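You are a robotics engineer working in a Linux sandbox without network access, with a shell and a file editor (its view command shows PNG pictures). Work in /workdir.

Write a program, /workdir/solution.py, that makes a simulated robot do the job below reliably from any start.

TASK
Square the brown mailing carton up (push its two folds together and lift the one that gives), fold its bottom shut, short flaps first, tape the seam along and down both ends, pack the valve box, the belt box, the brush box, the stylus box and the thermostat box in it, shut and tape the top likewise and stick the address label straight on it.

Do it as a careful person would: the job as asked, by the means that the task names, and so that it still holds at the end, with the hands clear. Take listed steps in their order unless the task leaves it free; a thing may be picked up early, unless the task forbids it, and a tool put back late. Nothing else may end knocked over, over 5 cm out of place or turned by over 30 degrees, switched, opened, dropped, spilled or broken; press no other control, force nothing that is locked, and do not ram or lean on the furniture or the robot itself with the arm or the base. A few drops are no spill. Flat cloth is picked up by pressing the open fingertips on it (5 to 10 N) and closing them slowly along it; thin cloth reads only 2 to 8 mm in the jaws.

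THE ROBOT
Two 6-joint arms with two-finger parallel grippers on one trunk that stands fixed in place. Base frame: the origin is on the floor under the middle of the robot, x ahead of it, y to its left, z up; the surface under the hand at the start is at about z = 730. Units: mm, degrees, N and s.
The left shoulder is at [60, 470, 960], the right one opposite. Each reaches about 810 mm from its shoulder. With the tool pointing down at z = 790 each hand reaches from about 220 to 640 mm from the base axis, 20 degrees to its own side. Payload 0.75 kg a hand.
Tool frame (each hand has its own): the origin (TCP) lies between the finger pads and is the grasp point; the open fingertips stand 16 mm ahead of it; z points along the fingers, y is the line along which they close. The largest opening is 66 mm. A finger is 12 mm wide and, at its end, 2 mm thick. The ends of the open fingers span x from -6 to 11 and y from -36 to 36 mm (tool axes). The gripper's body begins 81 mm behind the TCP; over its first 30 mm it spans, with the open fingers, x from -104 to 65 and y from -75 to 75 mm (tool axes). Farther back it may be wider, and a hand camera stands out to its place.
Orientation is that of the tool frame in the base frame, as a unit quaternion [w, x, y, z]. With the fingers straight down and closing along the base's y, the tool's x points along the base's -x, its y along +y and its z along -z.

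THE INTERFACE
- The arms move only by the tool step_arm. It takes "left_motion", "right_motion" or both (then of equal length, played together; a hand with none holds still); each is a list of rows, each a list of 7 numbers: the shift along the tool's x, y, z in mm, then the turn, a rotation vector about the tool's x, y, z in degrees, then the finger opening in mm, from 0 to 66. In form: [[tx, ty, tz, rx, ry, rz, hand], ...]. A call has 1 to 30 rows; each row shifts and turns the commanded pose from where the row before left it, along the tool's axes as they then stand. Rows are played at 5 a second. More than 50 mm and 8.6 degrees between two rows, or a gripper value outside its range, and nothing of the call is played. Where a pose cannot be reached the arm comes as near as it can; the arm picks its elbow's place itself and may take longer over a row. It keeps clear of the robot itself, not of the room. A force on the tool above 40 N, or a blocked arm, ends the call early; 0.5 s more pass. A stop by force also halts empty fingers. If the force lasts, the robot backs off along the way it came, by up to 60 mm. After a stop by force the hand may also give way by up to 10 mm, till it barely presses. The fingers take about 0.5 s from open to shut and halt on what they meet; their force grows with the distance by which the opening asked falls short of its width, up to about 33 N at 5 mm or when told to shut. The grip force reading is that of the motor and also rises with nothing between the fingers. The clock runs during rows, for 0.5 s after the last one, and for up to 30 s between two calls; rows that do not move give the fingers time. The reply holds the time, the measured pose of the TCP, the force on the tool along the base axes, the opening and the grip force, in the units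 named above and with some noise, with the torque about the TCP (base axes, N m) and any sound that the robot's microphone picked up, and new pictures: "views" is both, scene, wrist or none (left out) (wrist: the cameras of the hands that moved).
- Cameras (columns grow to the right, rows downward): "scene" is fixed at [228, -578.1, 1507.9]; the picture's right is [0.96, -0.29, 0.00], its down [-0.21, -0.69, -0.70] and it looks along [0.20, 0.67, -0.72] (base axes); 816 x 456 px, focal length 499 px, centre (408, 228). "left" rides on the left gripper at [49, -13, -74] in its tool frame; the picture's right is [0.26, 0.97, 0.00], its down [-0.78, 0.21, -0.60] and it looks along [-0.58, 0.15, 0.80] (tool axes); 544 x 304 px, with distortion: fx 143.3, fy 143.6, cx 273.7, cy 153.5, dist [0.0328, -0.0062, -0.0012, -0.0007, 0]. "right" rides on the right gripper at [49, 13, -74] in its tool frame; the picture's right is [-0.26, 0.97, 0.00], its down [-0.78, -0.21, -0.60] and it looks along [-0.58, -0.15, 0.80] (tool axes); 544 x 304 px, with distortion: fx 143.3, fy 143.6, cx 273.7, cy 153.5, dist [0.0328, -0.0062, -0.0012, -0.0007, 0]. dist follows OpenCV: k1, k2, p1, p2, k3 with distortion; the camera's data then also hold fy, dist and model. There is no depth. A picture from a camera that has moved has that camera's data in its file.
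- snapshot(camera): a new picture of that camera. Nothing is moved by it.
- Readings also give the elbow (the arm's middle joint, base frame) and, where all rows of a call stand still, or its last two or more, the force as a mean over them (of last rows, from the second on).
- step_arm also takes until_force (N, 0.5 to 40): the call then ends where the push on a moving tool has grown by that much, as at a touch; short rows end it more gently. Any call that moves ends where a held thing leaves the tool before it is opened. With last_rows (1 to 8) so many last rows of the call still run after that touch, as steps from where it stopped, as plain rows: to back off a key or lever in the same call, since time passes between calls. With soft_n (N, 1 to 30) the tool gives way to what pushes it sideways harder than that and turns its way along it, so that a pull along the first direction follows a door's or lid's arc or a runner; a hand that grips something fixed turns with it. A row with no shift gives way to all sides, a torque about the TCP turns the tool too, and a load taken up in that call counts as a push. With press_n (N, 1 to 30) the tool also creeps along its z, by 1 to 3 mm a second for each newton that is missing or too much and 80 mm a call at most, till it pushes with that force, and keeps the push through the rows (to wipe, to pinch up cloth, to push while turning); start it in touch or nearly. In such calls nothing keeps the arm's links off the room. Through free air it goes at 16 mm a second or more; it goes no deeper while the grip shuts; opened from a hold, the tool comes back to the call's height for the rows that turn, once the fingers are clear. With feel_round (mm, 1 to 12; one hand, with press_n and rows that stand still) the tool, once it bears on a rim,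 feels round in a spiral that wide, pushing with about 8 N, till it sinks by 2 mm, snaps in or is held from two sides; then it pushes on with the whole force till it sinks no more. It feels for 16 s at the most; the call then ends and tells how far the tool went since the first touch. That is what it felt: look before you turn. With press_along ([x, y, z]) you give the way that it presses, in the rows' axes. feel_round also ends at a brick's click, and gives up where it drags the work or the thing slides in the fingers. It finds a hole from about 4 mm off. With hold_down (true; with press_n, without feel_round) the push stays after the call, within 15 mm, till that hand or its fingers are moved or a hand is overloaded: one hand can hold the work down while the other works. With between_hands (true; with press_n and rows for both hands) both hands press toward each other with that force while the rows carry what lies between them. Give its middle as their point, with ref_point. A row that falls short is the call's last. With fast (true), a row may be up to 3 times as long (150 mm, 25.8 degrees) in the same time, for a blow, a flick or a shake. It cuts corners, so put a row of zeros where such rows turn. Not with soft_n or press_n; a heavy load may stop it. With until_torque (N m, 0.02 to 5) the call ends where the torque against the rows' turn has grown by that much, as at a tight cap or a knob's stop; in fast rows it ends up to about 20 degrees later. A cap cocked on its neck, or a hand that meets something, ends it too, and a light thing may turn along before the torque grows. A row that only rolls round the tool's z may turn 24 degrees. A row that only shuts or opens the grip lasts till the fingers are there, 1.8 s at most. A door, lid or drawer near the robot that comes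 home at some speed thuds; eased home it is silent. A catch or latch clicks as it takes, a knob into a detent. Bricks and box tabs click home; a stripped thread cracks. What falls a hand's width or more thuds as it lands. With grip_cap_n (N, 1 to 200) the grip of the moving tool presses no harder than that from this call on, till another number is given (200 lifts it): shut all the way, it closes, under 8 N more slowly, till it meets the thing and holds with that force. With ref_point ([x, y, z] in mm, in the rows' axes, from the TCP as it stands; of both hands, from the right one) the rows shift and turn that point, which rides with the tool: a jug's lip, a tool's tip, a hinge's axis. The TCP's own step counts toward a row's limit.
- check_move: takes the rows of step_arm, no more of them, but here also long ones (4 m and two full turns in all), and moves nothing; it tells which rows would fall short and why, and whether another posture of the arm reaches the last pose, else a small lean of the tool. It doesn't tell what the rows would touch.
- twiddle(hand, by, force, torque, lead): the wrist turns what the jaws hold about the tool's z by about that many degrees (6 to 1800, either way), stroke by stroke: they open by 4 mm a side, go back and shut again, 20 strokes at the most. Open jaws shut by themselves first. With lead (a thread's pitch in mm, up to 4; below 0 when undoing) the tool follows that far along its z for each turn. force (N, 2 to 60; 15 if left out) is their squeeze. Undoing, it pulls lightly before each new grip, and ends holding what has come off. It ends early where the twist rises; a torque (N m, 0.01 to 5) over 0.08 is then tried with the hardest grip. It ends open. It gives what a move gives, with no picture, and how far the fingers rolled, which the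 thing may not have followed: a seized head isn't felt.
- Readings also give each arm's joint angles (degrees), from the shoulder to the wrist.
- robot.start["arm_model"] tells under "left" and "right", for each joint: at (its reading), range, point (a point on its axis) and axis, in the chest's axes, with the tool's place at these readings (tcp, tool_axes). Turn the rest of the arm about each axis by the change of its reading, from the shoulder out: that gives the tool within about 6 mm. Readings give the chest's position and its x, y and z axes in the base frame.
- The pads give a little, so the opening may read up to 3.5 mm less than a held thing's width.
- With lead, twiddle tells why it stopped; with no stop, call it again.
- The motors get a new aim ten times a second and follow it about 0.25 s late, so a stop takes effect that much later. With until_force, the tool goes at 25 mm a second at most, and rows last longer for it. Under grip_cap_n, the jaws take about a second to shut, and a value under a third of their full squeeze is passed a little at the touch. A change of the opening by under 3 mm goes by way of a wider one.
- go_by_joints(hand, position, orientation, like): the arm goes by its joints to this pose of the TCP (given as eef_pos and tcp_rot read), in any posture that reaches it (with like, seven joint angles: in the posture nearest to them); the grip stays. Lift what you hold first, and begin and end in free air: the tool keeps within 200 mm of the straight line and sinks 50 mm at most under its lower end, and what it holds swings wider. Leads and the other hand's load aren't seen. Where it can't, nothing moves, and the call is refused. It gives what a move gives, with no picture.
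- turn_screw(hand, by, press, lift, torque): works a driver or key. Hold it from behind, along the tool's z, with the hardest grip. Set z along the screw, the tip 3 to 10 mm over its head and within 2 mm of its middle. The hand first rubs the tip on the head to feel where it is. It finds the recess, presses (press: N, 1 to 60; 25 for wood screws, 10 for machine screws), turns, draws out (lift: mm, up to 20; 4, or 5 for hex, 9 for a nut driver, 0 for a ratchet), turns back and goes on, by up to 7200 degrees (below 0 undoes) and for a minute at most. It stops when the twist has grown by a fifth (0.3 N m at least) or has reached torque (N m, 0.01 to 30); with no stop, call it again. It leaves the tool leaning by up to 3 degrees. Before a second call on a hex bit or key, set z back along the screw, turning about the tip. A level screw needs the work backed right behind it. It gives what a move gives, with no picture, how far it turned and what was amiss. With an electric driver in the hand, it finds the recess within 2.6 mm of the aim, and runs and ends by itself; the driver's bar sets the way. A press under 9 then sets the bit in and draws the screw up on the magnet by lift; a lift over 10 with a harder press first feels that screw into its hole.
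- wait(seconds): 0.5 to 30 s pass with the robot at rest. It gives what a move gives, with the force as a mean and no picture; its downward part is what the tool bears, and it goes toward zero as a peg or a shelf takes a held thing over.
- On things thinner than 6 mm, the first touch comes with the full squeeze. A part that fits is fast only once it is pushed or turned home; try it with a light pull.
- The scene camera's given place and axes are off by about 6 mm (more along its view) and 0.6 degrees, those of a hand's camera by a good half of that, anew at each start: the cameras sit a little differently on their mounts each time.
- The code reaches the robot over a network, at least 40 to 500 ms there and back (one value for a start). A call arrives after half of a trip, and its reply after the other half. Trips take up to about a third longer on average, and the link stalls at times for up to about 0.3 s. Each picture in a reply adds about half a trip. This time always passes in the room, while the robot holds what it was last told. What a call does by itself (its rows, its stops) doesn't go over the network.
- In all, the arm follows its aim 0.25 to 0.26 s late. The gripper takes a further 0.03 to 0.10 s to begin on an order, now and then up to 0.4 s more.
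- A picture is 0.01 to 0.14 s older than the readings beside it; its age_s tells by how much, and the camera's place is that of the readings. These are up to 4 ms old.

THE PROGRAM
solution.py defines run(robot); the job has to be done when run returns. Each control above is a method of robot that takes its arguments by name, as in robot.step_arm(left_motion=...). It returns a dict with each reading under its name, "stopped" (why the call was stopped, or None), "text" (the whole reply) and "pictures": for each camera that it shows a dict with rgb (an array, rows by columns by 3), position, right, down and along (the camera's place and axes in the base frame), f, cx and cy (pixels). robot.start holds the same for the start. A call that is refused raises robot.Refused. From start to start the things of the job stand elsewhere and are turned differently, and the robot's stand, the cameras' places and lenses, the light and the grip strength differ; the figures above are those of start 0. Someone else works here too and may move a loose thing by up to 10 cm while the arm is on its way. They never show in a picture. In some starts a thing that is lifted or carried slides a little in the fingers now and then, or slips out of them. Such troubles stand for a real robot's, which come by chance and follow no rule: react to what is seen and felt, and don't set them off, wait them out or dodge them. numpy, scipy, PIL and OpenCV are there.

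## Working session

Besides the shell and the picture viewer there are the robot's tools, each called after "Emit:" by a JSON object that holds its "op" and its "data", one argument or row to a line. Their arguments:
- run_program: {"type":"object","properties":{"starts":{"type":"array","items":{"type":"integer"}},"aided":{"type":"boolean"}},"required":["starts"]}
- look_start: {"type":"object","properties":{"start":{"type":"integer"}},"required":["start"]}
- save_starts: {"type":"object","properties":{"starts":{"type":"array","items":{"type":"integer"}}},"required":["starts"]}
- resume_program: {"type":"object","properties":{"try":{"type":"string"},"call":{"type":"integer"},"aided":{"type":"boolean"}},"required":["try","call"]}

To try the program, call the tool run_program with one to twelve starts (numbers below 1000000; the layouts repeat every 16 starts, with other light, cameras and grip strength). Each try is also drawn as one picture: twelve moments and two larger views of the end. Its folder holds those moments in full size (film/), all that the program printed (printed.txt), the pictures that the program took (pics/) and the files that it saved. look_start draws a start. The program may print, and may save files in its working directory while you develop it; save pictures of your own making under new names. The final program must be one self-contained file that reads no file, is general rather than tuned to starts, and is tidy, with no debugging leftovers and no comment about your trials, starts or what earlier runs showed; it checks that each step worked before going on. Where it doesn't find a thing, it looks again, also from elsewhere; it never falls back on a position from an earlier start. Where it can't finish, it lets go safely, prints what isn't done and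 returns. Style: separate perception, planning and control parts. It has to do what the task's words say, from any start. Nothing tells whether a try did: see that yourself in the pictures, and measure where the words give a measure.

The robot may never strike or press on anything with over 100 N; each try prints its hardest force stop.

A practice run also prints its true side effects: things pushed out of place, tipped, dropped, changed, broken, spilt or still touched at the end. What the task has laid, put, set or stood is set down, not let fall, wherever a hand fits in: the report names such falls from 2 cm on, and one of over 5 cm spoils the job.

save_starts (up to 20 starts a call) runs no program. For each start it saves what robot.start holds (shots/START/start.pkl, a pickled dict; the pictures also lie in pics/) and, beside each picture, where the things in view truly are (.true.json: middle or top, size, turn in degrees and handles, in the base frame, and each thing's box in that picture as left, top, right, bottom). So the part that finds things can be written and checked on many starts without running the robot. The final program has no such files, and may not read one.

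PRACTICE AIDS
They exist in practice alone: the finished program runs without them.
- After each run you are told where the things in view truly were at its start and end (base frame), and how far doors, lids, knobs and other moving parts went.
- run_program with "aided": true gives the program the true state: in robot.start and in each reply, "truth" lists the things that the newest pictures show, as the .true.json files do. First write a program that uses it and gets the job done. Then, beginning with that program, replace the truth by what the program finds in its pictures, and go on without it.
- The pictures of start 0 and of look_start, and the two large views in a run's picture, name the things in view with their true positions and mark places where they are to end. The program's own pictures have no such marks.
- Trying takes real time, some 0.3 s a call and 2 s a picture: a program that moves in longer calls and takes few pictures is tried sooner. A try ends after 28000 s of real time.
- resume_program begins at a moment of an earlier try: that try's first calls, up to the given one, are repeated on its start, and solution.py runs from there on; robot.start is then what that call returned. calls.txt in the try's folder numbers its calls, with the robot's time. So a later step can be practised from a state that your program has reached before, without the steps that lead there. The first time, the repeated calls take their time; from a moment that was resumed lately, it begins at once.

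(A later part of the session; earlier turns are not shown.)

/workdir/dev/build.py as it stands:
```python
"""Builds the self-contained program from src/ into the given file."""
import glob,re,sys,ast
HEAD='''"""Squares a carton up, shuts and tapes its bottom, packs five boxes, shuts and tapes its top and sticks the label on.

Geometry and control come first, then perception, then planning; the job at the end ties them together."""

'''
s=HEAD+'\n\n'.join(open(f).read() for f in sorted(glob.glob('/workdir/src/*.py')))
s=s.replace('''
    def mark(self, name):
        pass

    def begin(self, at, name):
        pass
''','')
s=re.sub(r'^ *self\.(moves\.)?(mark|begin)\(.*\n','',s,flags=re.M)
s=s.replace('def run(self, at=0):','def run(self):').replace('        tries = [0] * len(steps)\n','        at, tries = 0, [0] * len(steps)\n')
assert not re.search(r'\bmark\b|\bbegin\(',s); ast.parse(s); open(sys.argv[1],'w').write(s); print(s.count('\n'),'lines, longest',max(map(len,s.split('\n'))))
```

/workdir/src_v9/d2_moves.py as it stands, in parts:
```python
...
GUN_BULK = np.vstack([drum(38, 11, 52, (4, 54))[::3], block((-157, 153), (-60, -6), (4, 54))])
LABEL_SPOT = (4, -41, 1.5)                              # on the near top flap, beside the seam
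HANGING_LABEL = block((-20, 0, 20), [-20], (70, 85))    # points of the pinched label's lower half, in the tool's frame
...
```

View /workdir/viz/p081.png

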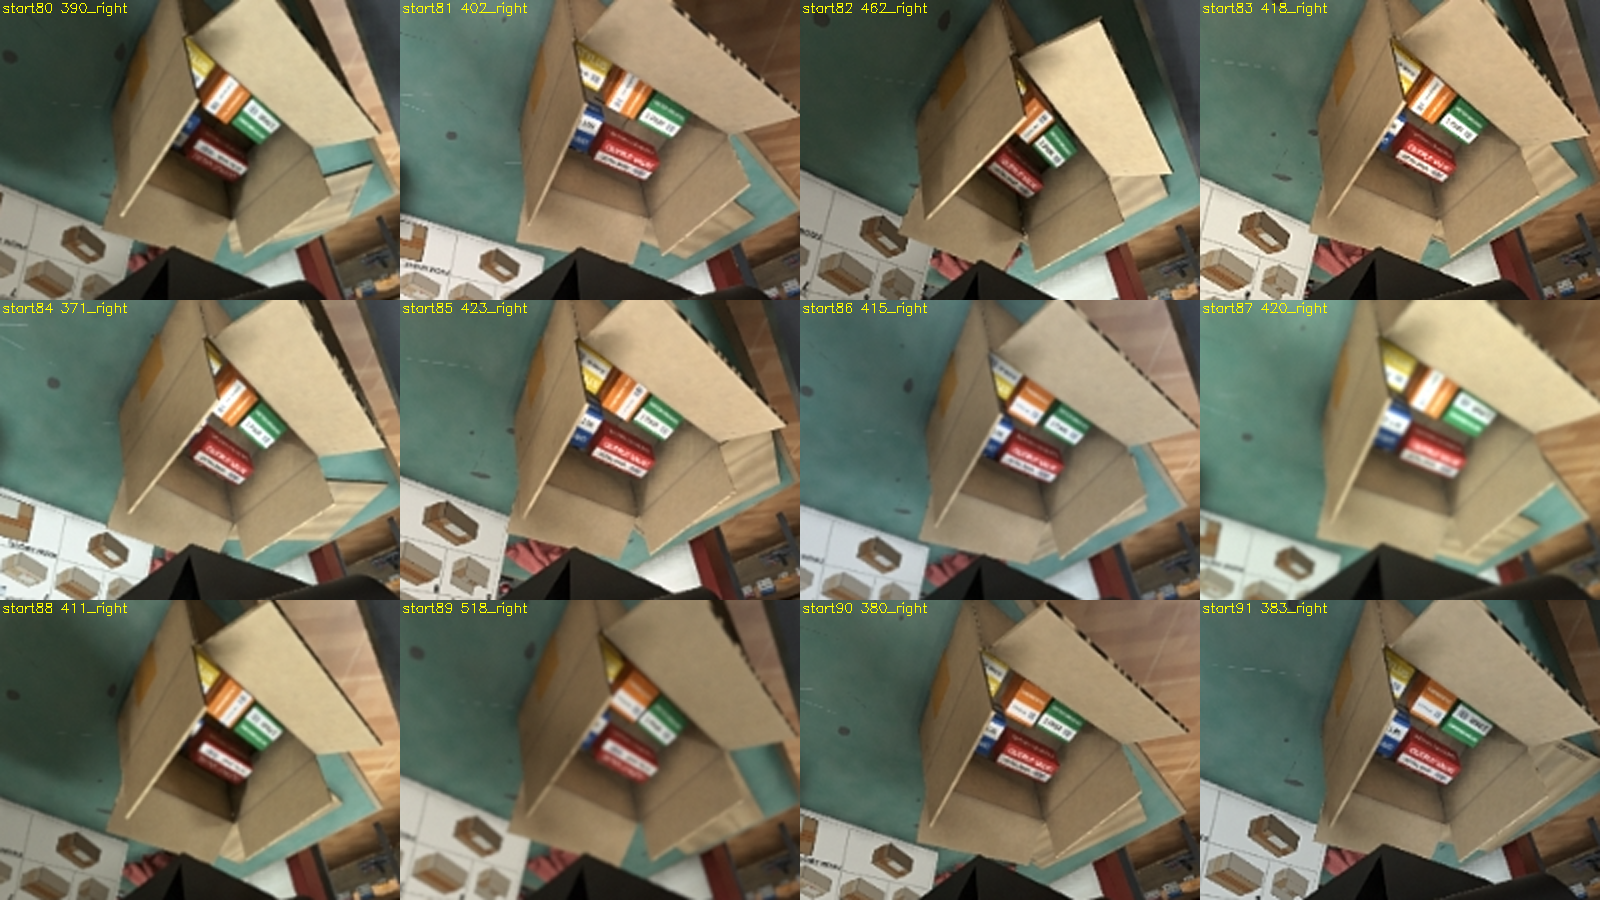

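View /workdir/viz/m.png

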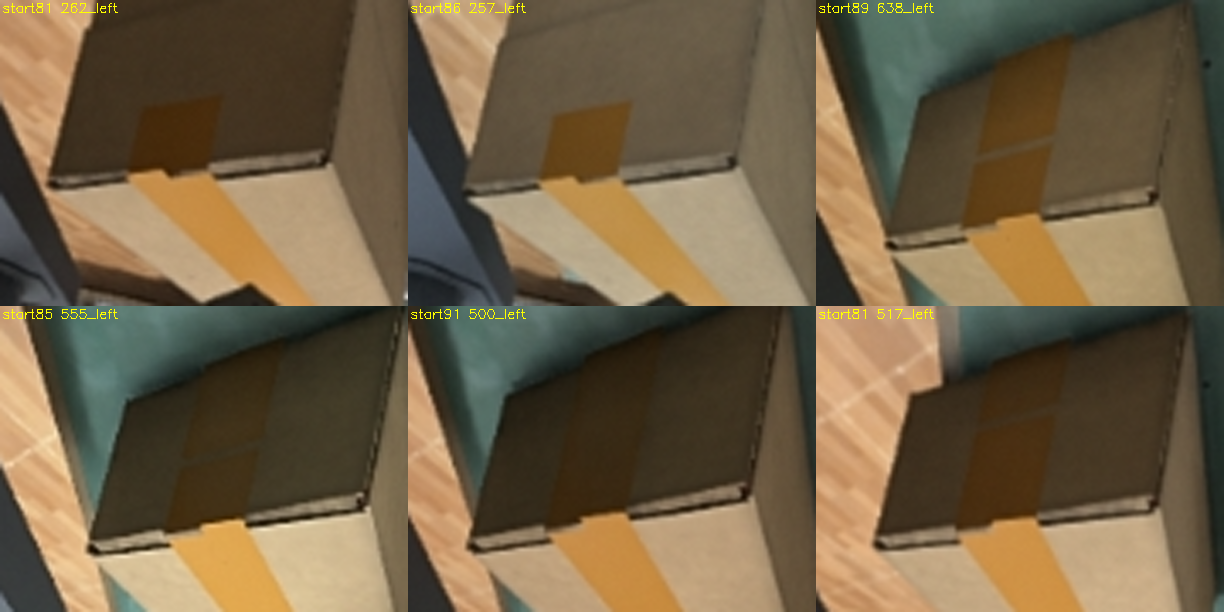

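```bash
cd /workdir/dev; sed -i 's/^LABEL_SPOT = (4, -41, 1.5) /LABEL_SPOT = (4, -38, 1.5) /' ../src/d2_moves.py; python3 build.py /workdir/solution.py; diff /workdir/solution_v9.py /workdir/solution.py; cat > t93.py <<'E'
import ast,re,collections
src=open('/workdir/solution.py').read(); t=ast.parse(src)
words=collections.Counter(re.findall(r'[A-Za-z_][A-Za-z_0-9]*',src))
for n in ast.walk(t):
    if isinstance(n,(ast.FunctionDef,ast.ClassDef)) and words[n.name]<2 and not n.name.startswith('__'): print('unused def',n.name)
    if isinstance(n,ast.Name) and isinstance(n.ctx,ast.Store) and words[n.id]<2: print('unused name',n.id,n.lineno)
    if isinstance(n,ast.Attribute) and isinstance(n.ctx,ast.Store) and words[n.attr]<2: print('unused attr',n.attr,n.lineno)
    if isinstance(n,(ast.Import,ast.ImportFrom)):
        for a in n.names:
            if words[(a.asname or a.name).split('.')[0]]<2: print('unused import',a.name)
E
python3 t93.py; grep -n -i "print(\|trial\|earlier\|debug\|truth\|start [0-9]\|todo\|imwrite\|\.save\|sleep" /workdir/solution.py; sed -n 1,30p /workdir/solution.py; grep -n "^# \|^class " /workdir/solution.py
```

```text
1959 lines, longest 132
1028c1028
< LABEL_SPOT = (4, -41, 1.5)                              # on the near top flap, beside the seam
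---
> LABEL_SPOT = (4, -38, 1.5)                              # on the near top flap, beside the seam
1664:    """The work of an earlier step has to be done again."""
1946:                print(f'Trouble with "{name}": {trouble}')
1959:    print('Not done: ' + ', '.join(undone) if undone else 'The carton is packed, taped and labelled.')
"""Squares a carton up, shuts and tapes its bottom, packs five boxes, shuts and tapes its top and sticks the label on.

Geometry and control come first, then perception, then planning; the job at the end ties them together."""

from contextlib import suppress
from functools import partial
from itertools import product

import numpy as np
import cv2
from scipy.spatial import ConvexHull
from scipy.spatial.transform import Rotation


# ======================================================================================
# Geometry and kinematics (mm, degrees, N; base frame unless told otherwise)
# ======================================================================================

def vec(*a):
    return np.array(a, float)


X, Y, Z = np.eye(3)


def unit(v):
    return np.asarray(v, float) / np.linalg.norm(v)


def cos_sin(angle):
15:# ======================================================================================
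16:# Geometry and kinematics (mm, degrees, N; base frame unless told otherwise)
17:# ======================================================================================
158:# ======================================================================================
159:# Control: true poses and wanted forces are turned into rows for the soft, sagging arms
160:# ======================================================================================
169:class Trouble(Exception):
173:class FellShort(Trouble):
177:class Way:
200:class Place:
226:class Arm:
277:class Body:
402:# ======================================================================================
403:# Perception, part 1: solid models of the things are fitted to their outlines in the pictures
404:# ======================================================================================
408:# Colours in the plane of (log red / green, log blue / green): hue, its leeway, least and greatest saturation.
424:class View:
523:class Shape:
680:# ======================================================================================
681:# Perception, part 2: the things of the job. Their frames lie on the table unless told otherwise
682:# ======================================================================================
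701:# The erected carton: u runs along its length from its left end to its right one. The rims are the long flaps' hinges.
736:class Eyes:
866:# ======================================================================================
867:# Planning, part 1: where on the table the carton is worked on
868:# ======================================================================================
876:class Station:
911:class Room:
1011:# ======================================================================================
1012:# Planning, part 2: the steps of the job, as way points in the frames of the things
1013:# ======================================================================================
1018:# Where each box goes in the carton (u, v), how far along it the fingers hold it, and the pitch that fits the hand in.
1041:class Moves:
1647:# ======================================================================================
1648:# The job: each step looks, acts and checks; one that fails is begun again from a new look
1649:# ======================================================================================
1651:# Joint angles (left, right) from which the hand cameras see the whole table, spread so that they show the joints' offsets.
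1663:class Undone(Trouble):
1671:class Job:
```

```bash
cd /workdir/dev; NOISE=1 timeout 200 python3 dry3.py 0 2>&1 | tail -5; sed -n '/^class Job/,/def tape(self)/p' /workdir/solution.py
```

```text
time 916.4999999999987
spread_long_bo flare_long_flaps~ hands 0=24
spread_long_to flare_long_flaps~ hands 0=24
class Job:
    def __init__(self, robot):
        self.body = Body(robot)
        self.eyes = Eyes(self.body)
        self.room = Room({})
        self.moves = Moves(self.body, self.room, self.eyes.held_gun)
        self.carton, self.form, self.views = None, {}, []
        self.doubts = []        # the places and forms that the carton may have, if a move on it has not been checked
        self.packed = set()
        self.failures = 0       # of the step in hand

    # ---- looking ----

    def survey(self):
        body, views = self.body, []
        for hand in SIDE:
            body.anchor(hand)
        for shift in np.zeros(6), vec(-5, -6, 0, 0, 8, 15):
            for left, right in SURVEY:
                body.swing(0, left=left + shift, right=right + shift)
                body.wait(0.5)
                views += self.eyes.shoot('left', 'right')
            body.swing(**PARK)
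            views += self.eyes.shoot('scene')
            things = self.eyes.calibrate(views)
            if things:
                break
        else:
            raise Trouble('not all things of the job are to be seen')
        for hand in SIDE:
            body.arms[hand].offset = self.eyes.rigs[hand][:6].copy()
            body.anchor(hand)
        self.room.things, self.doubts = things, [(things[FLAT], {})]

    def expect(self, place, form):
        self.carton, self.form = place, form
        shape = carton_shape(form)
        self.room.carton = (place, shape.low, shape.high)

    def intend(self, place=None, **angles):
        """Notes where the next move is to take the carton, and which of its angles it is to change."""
        self.doubts = [(place or self.carton, {**self.form, **angles})] + [(self.carton, self.form)] * (place is not None)

    def see_carton(self, good=lambda form: True, viewpoints=VIEWPOINTS, hands=tuple(HANDS)):
        """Finds the carton, from ever new viewpoints till it is seen to be `good`, and tells whether it is."""
        options, found = self.doubts or [(self.carton, self.form)], False
        self.expect(*options[0])
        for k, viewpoint in enumerate(viewpoints):
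            height = self.room.carton[2][2]
            self.moves.gaze(*viewpoint, **{hand: self.carton.point(60 * HANDS[hand], 0, 0.6 * height) for hand in hands})
            self.views = self.eyes.shoot(*hands)
            seen = self.eyes.likeliest(self.views, options, 60 + 50 * k, 20 + 12 * k)
            if seen:
                (place, angles), form = seen
                self.expect(place, {**form, 'skew': angles['skew']} if angles.get('skew', 90) < 70 else {})
                self.doubts, found = [], True
                if good(angles):
                    return True
        if not found:
            raise Trouble('the carton is not to be seen as it should be')
        return False

    def see(self, hand, shape):
        """Finds a thing anew with one hand's camera, searching ever more widely."""
        guess = self.room.things[shape]
        for k, viewpoint in enumerate(np.roll(VIEWPOINTS, -self.failures, axis=0)):
            self.moves.gaze(*viewpoint, **{hand: guess.origin})
            place = self.eyes.find(self.eyes.shoot(hand), shape, guess, 120 + 40 * k, 45 + 20 * k)
            if place:
                self.room.things[shape] = place
                return place
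        raise Trouble('it is not to be seen')

    def seek(self, name):
        """Finds a box that may have fallen anywhere on its way to the carton. Gives its shape and size as it lies."""
        things = self.room.things
        for viewpoint, share in product(VIEWPOINTS, (0, 0.5, 1)):
            near = things[BOX_SHAPES[name]].toward(self.carton, share)
            self.moves.gaze(*viewpoint, left=near.origin)
            found = self.eyes.stray_box(self.eyes.shoot('left'), name, near)
            if found:
                (place, size), shape = found, box_shape(name, found[1])
                on_board = distance(place.origin, things[BOARD], BOARD.low - Z * 20, BOARD.high + Z * 20) < 0
                place = Place((*place.origin[:2], TABLE_Z + BOARD.high[2] * on_board), place.yaw)
                things[shape] = things[BOX_SHAPES[name]] = place
                return shape, size
        raise Trouble('it is not to be seen')

    def last_look(self, shape, place, *cameras, within=14):
        """Just before a first touch: the thing's place as seen from close by, if it still is about where it was."""
        seen = self.eyes.confirm(self.eyes.shoot(*cameras), shape, place, within)
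        if seen is None:
            raise Trouble('it has been moved')
        return seen

    @property
    def rim(self):
        return self.carton.shifted(0, 0, self.form['rim'])

    @property
    def upright(self):
        return self.form.get('rim') == FOOT_RIM

    # ---- the steps ----

    def clear_flat(self):
        """Draws the flat carton to where both hands have room at its folds."""
        spot = self.room.choose(SQUARING)
        for slack in 11, 11, 14, 18, 22:
            if self.room.shortfall(SQUARING, self.carton, spot) < slack + 4 * self.failures:
                return
            self.intend(spot)
            self.moves.slide_flat(self.carton, spot, lambda: self.last_look(FLAT, self.carton, *HANDS))
            self.see_carton()
        raise Trouble('the flat carton does not come to a free place')

    def square(self):
        if not self.form:
            self.clear_flat()
        skew = self.form.get('skew', 90)
        if skew > 12:
            flat = self.carton.shifted(78 - 80 * cos_sin(skew)[1], 0, 0) if self.form else self.carton
            self.intend(flat.shifted(-110, 0, 0), skew=0)
            self.doubts.append((flat.shifted(-50, 0, 0), dict(skew=40)))
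            self.moves.square_up(flat, 90 - skew, lambda: self.last_look(FLAT, flat, *HANDS))
            if not self.see_carton(lambda form: form.get('skew', 90) <= 12):
                raise Trouble('the carton has not stayed square')

    def stand(self):
        if 'rim' not in self.form:
            if self.form.get('skew', 90) > 15:
                raise Undone('the carton has fallen flat', self.square)
            goal = self.room.choose(PACKING)
            self.intend(goal, rim=HEAD_RIM, skew=0, **RAISED)
            self.moves.stand_on_head(self.carton, goal)
            if not self.see_carton(lambda form: 'rim' in form):
                raise Trouble('the carton does not stand')

    def bring(self, station):
        """Moves the standing carton to where the next work can be done. A tube with no flap folded is limp and is spared that."""
        goal, limp = self.room.choose(station), not self.upright and self.form['left'] == 0
        for slack in 10, 15, 25:
            if self.room.shortfall(station, self.carton, goal) < slack + 15 * limp:
                return
            self.intend(goal, skew=0)
            self.moves.carry(self.carton, goal, self.upright)
            self.see_carton()
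        raise Trouble('the carton does not come to its place')

    def flare(self):
        self.bring(PACKING)
        folded = self.form['near'] > 0
        angle = 95 if self.upright or folded else 62
        self.intend(near=-0.55 * angle, far=-0.55 * angle)
        self.moves.flare_long_flaps(self.rim, angle, folded)
        if not self.see_carton(lambda form: max(form['near'], form['far']) < 0):
            raise Trouble('a flap has not stayed open')

    def fold_short(self):
        self.bring(PACKING)
        self.intend(left=90, right=90)
        self.moves.fold_short_flaps(self.rim, self.upright)
        self.see_carton()

    def fold_long(self):
        self.bring(PACKING)
        self.intend(near=51, far=51)
        try:
            self.moves.fold_long_flaps(self.rim, self.upright)
        except Trouble as trouble:
            raise Undone(trouble, self.flare if self.failures % 2 else self.fold_long)
        self.see_carton()

    def tape(self):
```

Emit:
{"op": "run_program", "data": {
  "starts": [92,93,94,95,96,97,98,99,100,101,102,103]
}}

```text
start 92: the program ran to its end; ended at 1004 s after 505 calls; force stops 0; side effects: none; picture: runs/082_start92/film.png
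truly, at the start (base frame, mm): brown mailing carton middle [310.0, 18.0, 732.0], turned -94.0 degrees; valve box middle [422.0, 444.0, 758.0], turned 11.0 degrees; brown mailing carton inside top [266.0, 21.0, 813.0], turned -94.0 degrees; belt box middle [453.0, 332.0, 751.0], turned 11.0 degrees; brush box middle [302.0, 418.0, 753.0], turned 11.0 degrees; stylus box middle [356.0, 309.0, 750.0], turned 11.0 degrees; thermostat box middle [270.0, 308.0, 755.0], turned 11.0 degrees; address label middle [492.0, -262.0, 805.0], turned -95.0 degrees; order board middle [358.0, 365.0, 734.0], turned -79.0 degrees; brown mailing carton left wall middle [312.0, 48.0, 738.0], turned to 2.0 degrees (shut 90.0, open 0.0); brown mailing carton left bottom flap middle [225.0, 54.0, 738.0], turned to 0.0 degrees (shut 90.0, open 0.0); brown mailing carton front bottom flap middle [219.0, 24.0, 732.0], turned to 0.0 degrees (shut 90.0, open 0.0); brown mailing carton back wall middle [300.0, -141.0, 741.0], turned to 178.0 degrees (shut 90.0, open 0.0); brown mailing carton left top flap middle [399.0, 43.0, 738.0], turned to 0.0 degrees (shut 90.0, open 0.0); brown mailing carton front top flap middle [401.0, 12.0, 732.0], turned to 0.0 degrees (shut 90.0, open 0.0); brown mailing carton back bottom flap middle [208.0, -135.0, 741.0], turned to 0.0 degrees (shut 90.0, open 0.0)
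truly, at the end (base frame, mm): brown mailing carton middle [421.0, 73.0, 782.0], turned -92.0 degrees; address label middle [300.0, 71.0, 835.0], turned -1.0 degrees; brown mailing carton left top flap middle [343.0, 143.0, 829.0], turned to 90.0 degrees (shut 90.0, open 0.0); red tape gun middle [354.0, -447.0, 759.0], turned -5.0 degrees; brown mailing carton left wall middle [343.0, 184.0, 782.0], turned to 87.7 degrees (shut 90.0, open 0.0); order board middle [358.0, 365.0, 734.0], turned -79.0 degrees
truly, parts that move: brown mailing carton left wall turns from 90 (shut) to 0 (open) degrees: 2 at the start, 2 to 110.1 on the way, 87.7 at the end; brown mailing carton left bottom flap turns from 90 (shut) to 0 (open) degrees: 0 at the start, 0 to 156.8 on the way, 89.7 at the end; brown mailing carton front bottom flap turns from 90 (shut) to 0 (open) degrees: 0 at the start, -45.1 to 90.7 on the way, 90 at the end; brown mailing carton back wall turns from 90 (shut) to 0 (open) degrees: 178 at the start, 45 to 178 on the way, 92.3 at the end; brown mailing carton left top flap turns from 90 (shut) to 0 (open) degrees: 0 at the start, 0 to 130.7 on the way, 90 at the end; brown mailing carton front top flap turns from 90 (shut) to 0 (open) degrees: 0 at the start, -91.8 to 90.3 on the way, 90.2 at the end; brown mailing carton back bottom flap turns from 90 (shut) to 0 (open) degrees: 0 at the start, -53.5 to 90.4 on the way, 90 at the end; brown mailing carton back top flap turns from 90 (shut) to 0 (open) degrees: 0 at the start, -90.4 to 90.3 on the way, 90.3 at the end
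The carton is packed, taped and labelled.

start 93: the program ran to its end; ended at 1104 s after 533 calls; force stops 0; side effects: none; picture: runs/082_start93/film.png
truly, at the start (base frame, mm): brown mailing carton middle [477.0, 55.0, 732.0], turned -99.0 degrees; valve box middle [414.0, 308.0, 758.0], turned 171.0 degrees; brown mailing carton inside top [433.0, 62.0, 813.0], turned -99.0 degrees; belt box middle [421.0, 424.0, 751.0], turned 171.0 degrees; brush box middle [536.0, 293.0, 753.0], turned 171.0 degrees; stylus box middle [521.0, 414.0, 750.0], turned 171.0 degrees; thermostat box middle [602.0, 386.0, 755.0], turned 171.0 degrees; address label middle [639.0, -279.0, 805.0], turned -88.0 degrees; brown mailing carton back bottom flap middle [363.0, -89.0, 741.0], turned to 0.0 degrees (shut 90.0, open 0.0); brown mailing carton left bottom flap middle [395.0, 98.0, 738.0], turned to 0.0 degrees (shut 90.0, open 0.0); order board middle [501.0, 361.0, 734.0], turned 81.0 degrees; brown mailing carton back wall middle [453.0, -103.0, 741.0], turned to 178.0 degrees (shut 90.0, open 0.0); brown mailing carton front bottom flap middle [387.0, 69.0, 732.0], turned to 0.0 degrees (shut 90.0, open 0.0); brown mailing carton left wall middle [481.0, 85.0, 738.0], turned to 2.0 degrees (shut 90.0, open 0.0); brown mailing carton back top flap middle [543.0, -117.0, 741.0], turned to 0.0 degrees (shut 90.0, open 0.0); brown mailing carton front top flap middle [567.0, 41.0, 732.0], turned to 0.0 degrees (shut 90.0, open 0.0)
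truly, at the end (base frame, mm): brown mailing carton middle [463.0, 73.0, 782.0], turned -84.0 degrees; address label middle [343.0, 60.0, 835.0], turned 7.0 degrees; brown mailing carton left top flap middle [376.0, 132.0, 829.0], turned to 90.0 degrees (shut 90.0, open 0.0); brown mailing carton left wall middle [370.0, 172.0, 782.0], turned to 87.7 degrees (shut 90.0, open 0.0)
truly, parts that move: brown mailing carton back bottom flap turns from 90 (shut) to 0 (open) degrees: 0 at the start, -57.4 to 90.9 on the way, 90 at the end; brown mailing carton left bottom flap turns from 90 (shut) to 0 (open) degrees: 0 at the start, 0 to 158.1 on the way, 89.7 at the end; brown mailing carton back wall turns from 90 (shut) to 0 (open) degrees: 178 at the start, 45 to 178 on the way, 92.3 at the end; brown mailing carton front bottom flap turns from 90 (shut) to 0 (open) degrees: 0 at the start, -55.8 to 91.1 on the way, 90 at the end; brown mailing carton left wall turns from 90 (shut) to 0 (open) degrees: 2 at the start, 2 to 135 on the way, 87.7 at the end; brown mailing carton back top flap turns from 90 (shut) to 0 (open) degrees: 0 at the start, -94 to 90.3 on the way, 90.2 at the end; brown mailing carton front top flap turns from 90 (shut) to 0 (open) degrees: 0 at the start, -97.7 to 90.3 on the way, 90.2 at the end; brown mailing carton left top flap turns from 90 (shut) to 0 (open) degrees: 0 at the start, 0 to 130.8 on the way, 90 at the end
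The carton is packed, taped and labelled.

start 94: the program ran to its end; ended at 1145 s after 544 calls; force stops 0; side effects: none; picture: runs/082_start94/film.png
truly, at the start (base frame, mm): brown mailing carton middle [412.0, 54.0, 732.0], turned -71.0 degrees; valve box middle [489.0, 398.0, 758.0], turned -3.0 degrees; brown mailing carton inside top [370.0, 39.0, 813.0], turned -71.0 degrees; belt box middle [494.0, 281.0, 751.0], turned -3.0 degrees; brush box middle [366.0, 400.0, 753.0], turned -3.0 degrees; stylus box middle [394.0, 281.0, 750.0], turned -3.0 degrees; thermostat box middle [310.0, 300.0, 755.0], turned -3.0 degrees; address label middle [543.0, -273.0, 805.0], turned -85.0 degrees; order board middle [408.0, 335.0, 734.0], turned -93.0 degrees; brown mailing carton left bottom flap middle [320.0, 54.0, 738.0], turned to 0.0 degrees (shut 90.0, open 0.0); brown mailing carton front bottom flap middle [326.0, 24.0, 732.0], turned to 0.0 degrees (shut 90.0, open 0.0); brown mailing carton left wall middle [402.0, 82.0, 738.0], turned to 2.0 degrees (shut 90.0, open 0.0); brown mailing carton back bottom flap middle [378.0, -127.0, 741.0], turned to 0.0 degrees (shut 90.0, open 0.0); brown mailing carton back wall middle [464.0, -97.0, 741.0], turned to 178.0 degrees (shut 90.0, open 0.0); brown mailing carton right bottom flap middle [391.0, -154.0, 735.0], turned to -0.0 degrees (shut 90.0, open 0.0); brown mailing carton right wall middle [474.0, -126.0, 735.0], turned to 2.0 degrees (shut 90.0, open 0.0)
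truly, at the end (base frame, mm): brown mailing carton middle [429.0, 62.0, 782.0], turned -85.0 degrees; address label middle [314.0, 47.0, 835.0], turned 5.0 degrees; brown mailing carton left top flap middle [343.0, 122.0, 829.0], turned to 89.9 degrees (shut 90.0, open 0.0)
truly, parts that move: brown mailing carton left bottom flap turns from 90 (shut) to 0 (open) degrees: 0 at the start, 0 to 156.7 on the way, 89.7 at the end; brown mailing carton front bottom flap turns from 90 (shut) to 0 (open) degrees: 0 at the start, -47 to 90.7 on the way, 90 at the end; brown mailing carton left wall turns from 90 (shut) to 0 (open) degrees: 2 at the start, 2 to 135 on the way, 87.7 at the end; brown mailing carton back bottom flap turns from 90 (shut) to 0 (open) degrees: 0 at the start, -52.4 to 90.4 on the way, 90 at the end; brown mailing carton back wall turns from 90 (shut) to 0 (open) degrees: 178 at the start, 45 to 178 on the way, 92.3 at the end; brown mailing carton right bottom flap turns from 90 (shut) to 0 (open) degrees: -0 at the start, -0 to 153.7 on the way, 89.7 at the end; brown mailing carton right wall turns from 90 (shut) to 0 (open) degrees: 2 at the start, 2 to 135 on the way, 87.7 at the end; brown mailing carton left top flap turns from 90 (shut) to 0 (open) degrees: 0 at the start, 0 to 130.8 on the way, 89.9 at the end
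The carton is packed, taped and labelled.

start 95: the program ran to its end; ended at 1070 s after 532 calls; force stops 0; side effects: none; picture: runs/082_start95/film.png
truly, at the start (base frame, mm): brown mailing carton middle [316.0, 78.0, 732.0], turned -95.0 degrees; valve box middle [355.0, 464.0, 758.0], turned 87.0 degrees; brown mailing carton inside top [271.0, 82.0, 813.0], turned -95.0 degrees; belt box middle [472.0, 468.0, 751.0], turned 87.0 degrees; brush box middle [353.0, 341.0, 753.0], turned 87.0 degrees; stylus box middle [471.0, 368.0, 750.0], turned 87.0 degrees; thermostat box middle [452.0, 285.0, 755.0], turned 87.0 degrees; address label middle [509.0, -280.0, 805.0], turned -90.0 degrees; brown mailing carton left wall middle [318.0, 108.0, 738.0], turned to 2.0 degrees (shut 90.0, open 0.0); brown mailing carton front bottom flap middle [225.0, 87.0, 732.0], turned to 0.0 degrees (shut 90.0, open 0.0); brown mailing carton left bottom flap middle [231.0, 116.0, 738.0], turned to 0.0 degrees (shut 90.0, open 0.0); brown mailing carton back wall middle [301.0, -81.0, 741.0], turned to 178.0 degrees (shut 90.0, open 0.0); brown mailing carton back bottom flap middle [210.0, -73.0, 741.0], turned to 0.0 degrees (shut 90.0, open 0.0); brown mailing carton left top flap middle [406.0, 100.0, 738.0], turned to 0.0 degrees (shut 90.0, open 0.0); brown mailing carton front top flap middle [407.0, 70.0, 732.0], turned to 0.0 degrees (shut 90.0, open 0.0); brown mailing carton back top flap middle [392.0, -89.0, 741.0], turned to 0.0 degrees (shut 90.0, open 0.0)
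truly, at the end (base frame, mm): address label middle [310.0, 49.0, 835.0], turned 1.0 degrees; brown mailing carton left top flap middle [345.0, 125.0, 829.0], turned to 89.9 degrees (shut 90.0, open 0.0)
truly, parts that move: brown mailing carton left wall turns from 90 (shut) to 0 (open) degrees: 2 at the start, 2 to 135 on the way, 87.7 at the end; brown mailing carton front bottom flap turns from 90 (shut) to 0 (open) degrees: 0 at the start, -53.5 to 91 on the way, 90 at the end; brown mailing carton left bottom flap turns from 90 (shut) to 0 (open) degrees: 0 at the start, 0 to 157.7 on the way, 89.7 at the end; brown mailing carton back wall turns from 90 (shut) to 0 (open) degrees: 178 at the start, 45 to 178 on the way, 92.3 at the end; brown mailing carton back bottom flap turns from 90 (shut) to 0 (open) degrees: 0 at the start, -53.4 to 90.5 on the way, 90 at the end; brown mailing carton left top flap turns from 90 (shut) to 0 (open) degrees: 0 at the start, 0 to 130.8 on the way, 89.9 at the end; brown mailing carton front top flap turns from 90 (shut) to 0 (open) degrees: 0 at the start, -92.3 to 90.3 on the way, 90.2 at the end; brown mailing carton back top flap turns from 90 (shut) to 0 (open) degrees: 0 at the start, -90.9 to 90.3 on the way, 90.2 at the end
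Trouble with "pack the valve box": it has been moved
The carton is packed, taped and labelled.

start 96: the program ran to its end; ended at 960 s after 502 calls; force stops 0; side effects: none; picture: runs/082_start96/film.png
truly, at the start (base frame, mm): brown mailing carton middle [394.0, 5.0, 732.0], turned -94.0 degrees; valve box middle [498.0, 416.0, 758.0], turned -32.0 degrees; brown mailing carton inside top [350.0, 8.0, 813.0], turned -94.0 degrees; belt box middle [446.0, 312.0, 751.0], turned -32.0 degrees; brush box middle [392.0, 477.0, 753.0], turned -32.0 degrees; stylus box middle [358.0, 361.0, 750.0], turned -32.0 degrees; thermostat box middle [294.0, 418.0, 755.0], turned -32.0 degrees; address label middle [545.0, -254.0, 805.0], turned -104.0 degrees; brown mailing carton left bottom flap middle [309.0, 40.0, 738.0], turned to 0.0 degrees (shut 90.0, open 0.0); brown mailing carton front bottom flap middle [303.0, 11.0, 732.0], turned to 0.0 degrees (shut 90.0, open 0.0); brown mailing carton left wall middle [396.0, 35.0, 738.0], turned to 2.0 degrees (shut 90.0, open 0.0); order board middle [397.0, 401.0, 734.0], turned -122.0 degrees; brown mailing carton back bottom flap middle [292.0, -149.0, 741.0], turned to 0.0 degrees (shut 90.0, open 0.0); brown mailing carton back wall middle [383.0, -155.0, 741.0], turned to 178.0 degrees (shut 90.0, open 0.0); brown mailing carton left top flap middle [483.0, 29.0, 738.0], turned to 0.0 degrees (shut 90.0, open 0.0); brown mailing carton front top flap middle [485.0, -2.0, 732.0], turned to 0.0 degrees (shut 90.0, open 0.0)
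truly, at the end (base frame, mm): address label middle [314.0, 49.0, 836.0], turned 5.0 degrees; brown mailing carton left top flap middle [345.0, 126.0, 829.0], turned to 89.9 degrees (shut 90.0, open 0.0); brown mailing carton left wall middle [339.0, 167.0, 782.0], turned to 87.6 degrees (shut 90.0, open 0.0); order board middle [397.0, 401.0, 734.0], turned -122.0 degrees
truly, parts that move: brown mailing carton left bottom flap turns from 90 (shut) to 0 (open) degrees: 0 at the start, 0 to 157.3 on the way, 89.7 at the end; brown mailing carton front bottom flap turns from 90 (shut) to 0 (open) degrees: 0 at the start, -56.4 to 90.6 on the way, 90 at the end; brown mailing carton left wall turns from 90 (shut) to 0 (open) degrees: 2 at the start, 2 to 110.4 on the way, 87.6 at the end; brown mailing carton back bottom flap turns from 90 (shut) to 0 (open) degrees: 0 at the start, -56.6 to 90.4 on the way, 90 at the end; brown mailing carton back wall turns from 90 (shut) to 0 (open) degrees: 178 at the start, 45 to 178 on the way, 92.4 at the end; brown mailing carton left top flap turns from 90 (shut) to 0 (open) degrees: 0 at the start, 0 to 130.8 on the way, 89.9 at the end; brown mailing carton front top flap turns from 90 (shut) to 0 (open) degrees: 0 at the start, -93.9 to 90.3 on the way, 90.2 at the end; brown mailing carton back top flap turns from 90 (shut) to 0 (open) degrees: 0 at the start, -91.1 to 90.3 on the way, 90.2 at the end
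The carton is packed, taped and labelled.

start 97: the program ran to its end; ended at 983 s after 512 calls; force stops 0; side effects: none; picture: runs/082_start97/film.png
truly, at the start (base frame, mm): brown mailing carton middle [476.0, 92.0, 732.0], turned -97.0 degrees; valve box middle [419.0, 458.0, 758.0], turned 91.0 degrees; brown mailing carton inside top [432.0, 97.0, 813.0], turned -97.0 degrees; belt box middle [534.0, 471.0, 751.0], turned 91.0 degrees; brush box middle [426.0, 335.0, 753.0], turned 91.0 degrees; stylus box middle [542.0, 371.0, 750.0], turned 91.0 degrees; thermostat box middle [529.0, 287.0, 755.0], turned 91.0 degrees; address label middle [659.0, -230.0, 805.0], turned -90.0 degrees; brown mailing carton back bottom flap middle [367.0, -56.0, 741.0], turned to 0.0 degrees (shut 90.0, open 0.0); brown mailing carton front bottom flap middle [386.0, 103.0, 732.0], turned to 0.0 degrees (shut 90.0, open 0.0); brown mailing carton left bottom flap middle [393.0, 132.0, 738.0], turned to 0.0 degrees (shut 90.0, open 0.0); brown mailing carton back wall middle [457.0, -67.0, 741.0], turned to 178.0 degrees (shut 90.0, open 0.0); order board middle [487.0, 382.0, 734.0], turned 1.0 degrees; brown mailing carton left wall middle [480.0, 122.0, 738.0], turned to 2.0 degrees (shut 90.0, open 0.0); brown mailing carton back top flap middle [548.0, -78.0, 741.0], turned to 0.0 degrees (shut 90.0, open 0.0); brown mailing carton front top flap middle [567.0, 81.0, 732.0], turned to 0.0 degrees (shut 90.0, open 0.0)
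truly, at the end (base frame, mm): brown mailing carton middle [460.0, 60.0, 782.0], turned -82.0 degrees; address label middle [341.0, 39.0, 835.0], turned 9.0 degrees; brown mailing carton left top flap middle [371.0, 115.0, 829.0], turned to 90.0 degrees (shut 90.0, open 0.0); brown mailing carton left wall middle [363.0, 155.0, 782.0], turned to 87.7 degrees (shut 90.0, open 0.0)
truly, parts that move: brown mailing carton back bottom flap turns from 90 (shut) to 0 (open) degrees: 0 at the start, -56.4 to 90.9 on the way, 90 at the end; brown mailing carton front bottom flap turns from 90 (shut) to 0 (open) degrees: 0 at the start, -52.5 to 91.1 on the way, 90 at the end; brown mailing carton left bottom flap turns from 90 (shut) to 0 (open) degrees: 0 at the start, 0 to 158.2 on the way, 89.7 at the end; brown mailing carton back wall turns from 90 (shut) to 0 (open) degrees: 178 at the start, 45 to 178 on the way, 92.3 at the end; brown mailing carton left wall turns from 90 (shut) to 0 (open) degrees: 2 at the start, 2 to 135 on the way, 87.7 at the end; brown mailing carton back top flap turns from 90 (shut) to 0 (open) degrees: 0 at the start, -92.1 to 90.3 on the way, 90.2 at the end; brown mailing carton front top flap turns from 90 (shut) to 0 (open) degrees: 0 at the start, -91 to 90.3 on the way, 90.2 at the end; brown mailing carton left top flap turns from 90 (shut) to 0 (open) degrees: 0 at the start, 0 to 130.7 on the way, 90 at the end
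Trouble with "pack the thermostat box": it has been moved
The carton is packed, taped and labelled.

start 98: the program ran to its end; ended at 1091 s after 505 calls; force stops 0; side effects: none; picture: runs/082_start98/film.png
truly, at the start (base frame, mm): brown mailing carton middle [327.0, -16.0, 732.0], turned -93.0 degrees; valve box middle [292.0, 283.0, 758.0], turned 178.0 degrees; brown mailing carton inside top [283.0, -14.0, 813.0], turned -93.0 degrees; belt box middle [287.0, 400.0, 751.0], turned 178.0 degrees; brush box middle [415.0, 282.0, 753.0], turned 178.0 degrees; stylus box middle [387.0, 401.0, 750.0], turned 178.0 degrees; thermostat box middle [471.0, 382.0, 755.0], turned 178.0 degrees; address label middle [509.0, -280.0, 805.0], turned -90.0 degrees; order board middle [373.0, 346.0, 734.0], turned 88.0 degrees; brown mailing carton left wall middle [329.0, 14.0, 738.0], turned to 2.0 degrees (shut 90.0, open 0.0); brown mailing carton left bottom flap middle [241.0, 18.0, 738.0], turned to 0.0 degrees (shut 90.0, open 0.0); brown mailing carton front bottom flap middle [236.0, -11.0, 732.0], turned to 0.0 degrees (shut 90.0, open 0.0); brown mailing carton back wall middle [318.0, -176.0, 741.0], turned to 178.0 degrees (shut 90.0, open 0.0); brown mailing carton back bottom flap middle [227.0, -171.0, 741.0], turned to 0.0 degrees (shut 90.0, open 0.0); brown mailing carton left top flap middle [416.0, 9.0, 738.0], turned to 0.0 degrees (shut 90.0, open 0.0); brown mailing carton front top flap middle [418.0, -21.0, 732.0], turned to 0.0 degrees (shut 90.0, open 0.0)
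truly, at the end (base frame, mm): address label middle [311.0, 60.0, 835.0], turned 1.0 degrees; brown mailing carton left top flap middle [353.0, 135.0, 829.0], turned to 89.9 degrees (shut 90.0, open 0.0); red tape gun middle [378.0, -434.0, 759.0], turned -4.0 degrees; brown mailing carton left wall middle [351.0, 176.0, 782.0], turned to 87.6 degrees (shut 90.0, open 0.0)
truly, parts that move: brown mailing carton left wall turns from 90 (shut) to 0 (open) degrees: 2 at the start, 2 to 135 on the way, 87.6 at the end; brown mailing carton left bottom flap turns from 90 (shut) to 0 (open) degrees: 0 at the start, 0 to 158.1 on the way, 89.7 at the end; brown mailing carton front bottom flap turns from 90 (shut) to 0 (open) degrees: 0 at the start, -46.2 to 90.9 on the way, 90 at the end; brown mailing carton back wall turns from 90 (shut) to 0 (open) degrees: 178 at the start, 45 to 178 on the way, 92.4 at the end; brown mailing carton back bottom flap turns from 90 (shut) to 0 (open) degrees: 0 at the start, -51 to 90.4 on the way, 90 at the end; brown mailing carton left top flap turns from 90 (shut) to 0 (open) degrees: 0 at the start, 0 to 130.7 on the way, 89.9 at the end; brown mailing carton front top flap turns from 90 (shut) to 0 (open) degrees: 0 at the start, -90.8 to 90.3 on the way, 90.2 at the end; brown mailing carton right bottom flap turns from 90 (shut) to 0 (open) degrees: -0 at the start, -0 to 154.3 on the way, 89.7 at the end
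The carton is packed, taped and labelled.

start 99: the program ran to its end; ended at 1277 s after 562 calls; force stops 1, the hardest at 62 N; side effects: none; picture: runs/082_start99/film.png
truly, at the start (base frame, mm): brown mailing carton middle [374.0, -16.0, 732.0], turned -67.0 degrees; valve box middle [319.0, 285.0, 758.0], turned -175.0 degrees; brown mailing carton inside top [333.0, -34.0, 813.0], turned -67.0 degrees; belt box middle [299.0, 400.0, 751.0], turned -175.0 degrees; brush box middle [441.0, 300.0, 753.0], turned -175.0 degrees; stylus box middle [398.0, 414.0, 750.0], turned -175.0 degrees; thermostat box middle [483.0, 406.0, 755.0], turned -175.0 degrees; address label middle [550.0, -310.0, 805.0], turned -97.0 degrees; brown mailing carton left bottom flap middle [282.0, -23.0, 738.0], turned to 0.0 degrees (shut 90.0, open 0.0); brown mailing carton front bottom flap middle [290.0, -52.0, 732.0], turned to 0.0 degrees (shut 90.0, open 0.0); brown mailing carton left wall middle [362.0, 11.0, 738.0], turned to 2.0 degrees (shut 90.0, open 0.0); brown mailing carton back bottom flap middle [353.0, -199.0, 741.0], turned to 0.0 degrees (shut 90.0, open 0.0); brown mailing carton back wall middle [437.0, -163.0, 741.0], turned to 178.0 degrees (shut 90.0, open 0.0); brown mailing carton left top flap middle [442.0, 46.0, 738.0], turned to 0.0 degrees (shut 90.0, open 0.0); brown mailing carton front top flap middle [458.0, 20.0, 732.0], turned to 0.0 degrees (shut 90.0, open 0.0); brown mailing carton back top flap middle [521.0, -127.0, 741.0], turned to 0.0 degrees (shut 90.0, open 0.0)
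truly, at the end (base frame, mm): address label middle [322.0, 50.0, 836.0], turned 8.0 degrees; brown mailing carton left top flap middle [350.0, 134.0, 829.0], turned to 89.9 degrees (shut 90.0, open 0.0); red tape gun middle [431.0, -471.0, 759.0], turned 7.0 degrees; brown mailing carton left wall middle [343.0, 174.0, 782.0], turned to 87.7 degrees (shut 90.0, open 0.0)
truly, parts that move: brown mailing carton left bottom flap turns from 90 (shut) to 0 (open) degrees: 0 at the start, 0 to 157.3 on the way, 89.7 at the end; brown mailing carton front bottom flap turns from 90 (shut) to 0 (open) degrees: 0 at the start, -49.1 to 90.6 on the way, 90 at the end; brown mailing carton left wall turns from 90 (shut) to 0 (open) degrees: 2 at the start, 2 to 135 on the way, 87.7 at the end; brown mailing carton back bottom flap turns from 90 (shut) to 0 (open) degrees: 0 at the start, -53.4 to 90.4 on the way, 90 at the end; brown mailing carton back wall turns from 90 (shut) to 0 (open) degrees: 178 at the start, 45 to 178 on the way, 92.3 at the end; brown mailing carton left top flap turns from 90 (shut) to 0 (open) degrees: 0 at the start, 0 to 130.8 on the way, 89.9 at the end; brown mailing carton front top flap turns from 90 (shut) to 0 (open) degrees: 0 at the start, -91.7 to 90.3 on the way, 90.2 at the end; brown mailing carton back top flap turns from 90 (shut) to 0 (open) degrees: 0 at the start, -92.6 to 90.3 on the way, 90.2 at the end
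Trouble with "pack the stylus box": stopped in row 18 (left hand): the force on the tool passed its limit at 62 N (the readings are from after the stop); the commanded pose is now the measured one
Trouble with "pack the stylus box": stopped in row 12 (left hand): the arm was blocked (hand on something outside); the commanded pose is now the measured one
The carton is packed, taped and labelled.

start 100: the program ran to its end; ended at 949 s after 498 calls; force stops 0; side effects: none; picture: runs/082_start100/film.png
truly, at the start (base frame, mm): brown mailing carton middle [361.0, 42.0, 732.0], turned -97.0 degrees; valve box middle [292.0, 395.0, 758.0], turned 121.0 degrees; brown mailing carton inside top [317.0, 47.0, 813.0], turned -97.0 degrees; belt box middle [387.0, 463.0, 751.0], turned 121.0 degrees; brush box middle [359.0, 292.0, 753.0], turned 121.0 degrees; stylus box middle [442.0, 380.0, 750.0], turned 121.0 degrees; thermostat box middle [473.0, 300.0, 755.0], turned 121.0 degrees; address label middle [559.0, -280.0, 805.0], turned -90.0 degrees; brown mailing carton front bottom flap middle [271.0, 53.0, 732.0], turned to 0.0 degrees (shut 90.0, open 0.0); brown mailing carton left bottom flap middle [278.0, 83.0, 738.0], turned to 0.0 degrees (shut 90.0, open 0.0); brown mailing carton left wall middle [365.0, 71.0, 738.0], turned to 2.0 degrees (shut 90.0, open 0.0); brown mailing carton back bottom flap middle [250.0, -105.0, 741.0], turned to 0.0 degrees (shut 90.0, open 0.0); brown mailing carton back wall middle [341.0, -117.0, 741.0], turned to 178.0 degrees (shut 90.0, open 0.0); brown mailing carton right bottom flap middle [250.0, -136.0, 735.0], turned to -0.0 degrees (shut 90.0, open 0.0); brown mailing carton right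 wall middle [337.0, -147.0, 735.0], turned to 2.0 degrees (shut 90.0, open 0.0); brown mailing carton left top flap middle [452.0, 60.0, 738.0], turned to 0.0 degrees (shut 90.0, open 0.0)
truly, at the end (base frame, mm): brown mailing carton middle [432.0, 29.0, 782.0], turned -87.0 degrees; address label middle [312.0, 21.0, 835.0], turned 3.0 degrees; brown mailing carton left top flap middle [349.0, 93.0, 829.0], turned to 90.0 degrees (shut 90.0, open 0.0); order board middle [389.0, 362.0, 734.0], turned 31.0 degrees
truly, parts that move: brown mailing carton front bottom flap turns from 90 (shut) to 0 (open) degrees: 0 at the start, -54.5 to 90.6 on the way, 90 at the end; brown mailing carton left bottom flap turns from 90 (shut) to 0 (open) degrees: 0 at the start, 0 to 157.4 on the way, 89.7 at the end; brown mailing carton left wall turns from 90 (shut) to 0 (open) degrees: 2 at the start, 2 to 109.6 on the way, 87.6 at the end; brown mailing carton back bottom flap turns from 90 (shut) to 0 (open) degrees: 0 at the start, -56.7 to 90.4 on the way, 90 at the end; brown mailing carton back wall turns from 90 (shut) to 0 (open) degrees: 178 at the start, 45 to 178 on the way, 92.4 at the end; brown mailing carton right bottom flap turns from 90 (shut) to 0 (open) degrees: -0 at the start, -0 to 153.1 on the way, 89.7 at the end; brown mailing carton right wall turns from 90 (shut) to 0 (open) degrees: 2 at the start, 2 to 135 on the way, 87.6 at the end; brown mailing carton left top flap turns from 90 (shut) to 0 (open) degrees: 0 at the start, 0 to 130.8 on the way, 90 at the end
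The carton is packed, taped and labelled.

start 101: the program ran to its end; ended at 1179 s after 512 calls; force stops 0; side effects: none; picture: runs/082_start101/film.png
truly, at the start (base frame, mm): brown mailing carton middle [367.0, -19.0, 732.0], turned -81.0 degrees; valve box middle [282.0, 302.0, 758.0], turned 172.0 degrees; brown mailing carton inside top [323.0, -25.0, 813.0], turned -81.0 degrees; belt box middle [288.0, 419.0, 751.0], turned 172.0 degrees; brush box middle [404.0, 289.0, 753.0], turned 172.0 degrees; stylus box middle [388.0, 410.0, 750.0], turned 172.0 degrees; thermostat box middle [469.0, 383.0, 755.0], turned 172.0 degrees; address label middle [559.0, -330.0, 805.0], turned -90.0 degrees; order board middle [368.0, 357.0, 734.0], turned 82.0 degrees; brown mailing carton left bottom flap middle [276.0, -2.0, 738.0], turned to 0.0 degrees (shut 90.0, open 0.0); brown mailing carton front bottom flap middle [277.0, -32.0, 732.0], turned to 0.0 degrees (shut 90.0, open 0.0); brown mailing carton left wall middle [363.0, 11.0, 738.0], turned to 2.0 degrees (shut 90.0, open 0.0); brown mailing carton back bottom flap middle [301.0, -190.0, 741.0], turned to 0.0 degrees (shut 90.0, open 0.0); brown mailing carton left top flap middle [449.0, 24.0, 738.0], turned to 0.0 degrees (shut 90.0, open 0.0); brown mailing carton back wall middle [391.0, -177.0, 741.0], turned to 178.0 degrees (shut 90.0, open 0.0); brown mailing carton front top flap middle [457.0, -5.0, 732.0], turned to 0.0 degrees (shut 90.0, open 0.0)
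truly, at the end (base frame, mm): address label middle [315.0, 48.0, 835.0], turned 10.0 degrees; brown mailing carton left top flap middle [342.0, 128.0, 829.0], turned to 90.0 degrees (shut 90.0, open 0.0); red tape gun middle [416.0, -497.0, 759.0], turned 4.0 degrees; brown mailing carton left wall middle [333.0, 168.0, 782.0], turned to 87.6 degrees (shut 90.0, open 0.0); order board middle [368.0, 357.0, 734.0], turned 82.0 degrees
truly, parts that move: brown mailing carton left bottom flap turns from 90 (shut) to 0 (open) degrees: 0 at the start, 0 to 157.4 on the way, 89.7 at the end; brown mailing carton front bottom flap turns from 90 (shut) to 0 (open) degrees: 0 at the start, -51.2 to 90.8 on the way, 90.2 at the end; brown mailing carton left wall turns from 90 (shut) to 0 (open) degrees: 2 at the start, 2 to 112.6 on the way, 87.6 at the end; brown mailing carton back bottom flap turns from 90 (shut) to 0 (open) degrees: 0 at the start, -57.1 to 90.4 on the way, 90 at the end; brown mailing carton left top flap turns from 90 (shut) to 0 (open) degrees: 0 at the start, 0 to 130.8 on the way, 90 at the end; brown mailing carton back wall turns from 90 (shut) to 0 (open) degrees: 178 at the start, 45 to 178 on the way, 92.4 at the end; brown mailing carton front top flap turns from 90 (shut) to 0 (open) degrees: 0 at the start, -92.5 to 90.3 on the way, 90.2 at the end; brown mailing carton back top flap turns from 90 (shut) to 0 (open) degrees: 0 at the start, -94 to 90.3 on the way, 90.3 at the end
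The carton is packed, taped and labelled.

start 102: the program ran to its end; ended at 1238 s after 531 calls; force stops 0; side effects: none; picture: runs/082_start102/film.png
truly, at the start (base frame, mm): brown mailing carton middle [406.0, 33.0, 732.0], turned -68.0 degrees; valve box middle [353.0, 308.0, 758.0], turned 168.0 degrees; brown mailing carton inside top [364.0, 16.0, 813.0], turned -68.0 degrees; belt box middle [367.0, 423.0, 751.0], turned 168.0 degrees; brush box middle [474.0, 286.0, 753.0], turned 168.0 degrees; stylus box middle [466.0, 407.0, 750.0], turned 168.0 degrees; thermostat box middle [545.0, 375.0, 755.0], turned 168.0 degrees; address label middle [609.0, -280.0, 805.0], turned -90.0 degrees; order board middle [443.0, 356.0, 734.0], turned 78.0 degrees; brown mailing carton left bottom flap middle [313.0, 28.0, 738.0], turned to 0.0 degrees (shut 90.0, open 0.0); brown mailing carton front bottom flap middle [321.0, -1.0, 732.0], turned to 0.0 degrees (shut 90.0, open 0.0); brown mailing carton back bottom flap middle [382.0, -149.0, 741.0], turned to 0.0 degrees (shut 90.0, open 0.0); brown mailing carton left wall middle [394.0, 61.0, 738.0], turned to 2.0 degrees (shut 90.0, open 0.0); brown mailing carton right bottom flap middle [397.0, -176.0, 735.0], turned to -0.0 degrees (shut 90.0, open 0.0); brown mailing carton back wall middle [466.0, -115.0, 741.0], turned to 178.0 degrees (shut 90.0, open 0.0); brown mailing carton right wall middle [478.0, -143.0, 735.0], turned to 2.0 degrees (shut 90.0, open 0.0)
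truly, at the end (base frame, mm): brown mailing carton middle [440.0, 78.0, 782.0], turned -79.0 degrees; address label middle [324.0, 48.0, 835.0], turned 11.0 degrees; brown mailing carton left top flap middle [348.0, 131.0, 829.0], turned to 89.9 degrees (shut 90.0, open 0.0); brown mailing carton left wall middle [339.0, 170.0, 782.0], turned to 87.7 degrees (shut 90.0, open 0.0)
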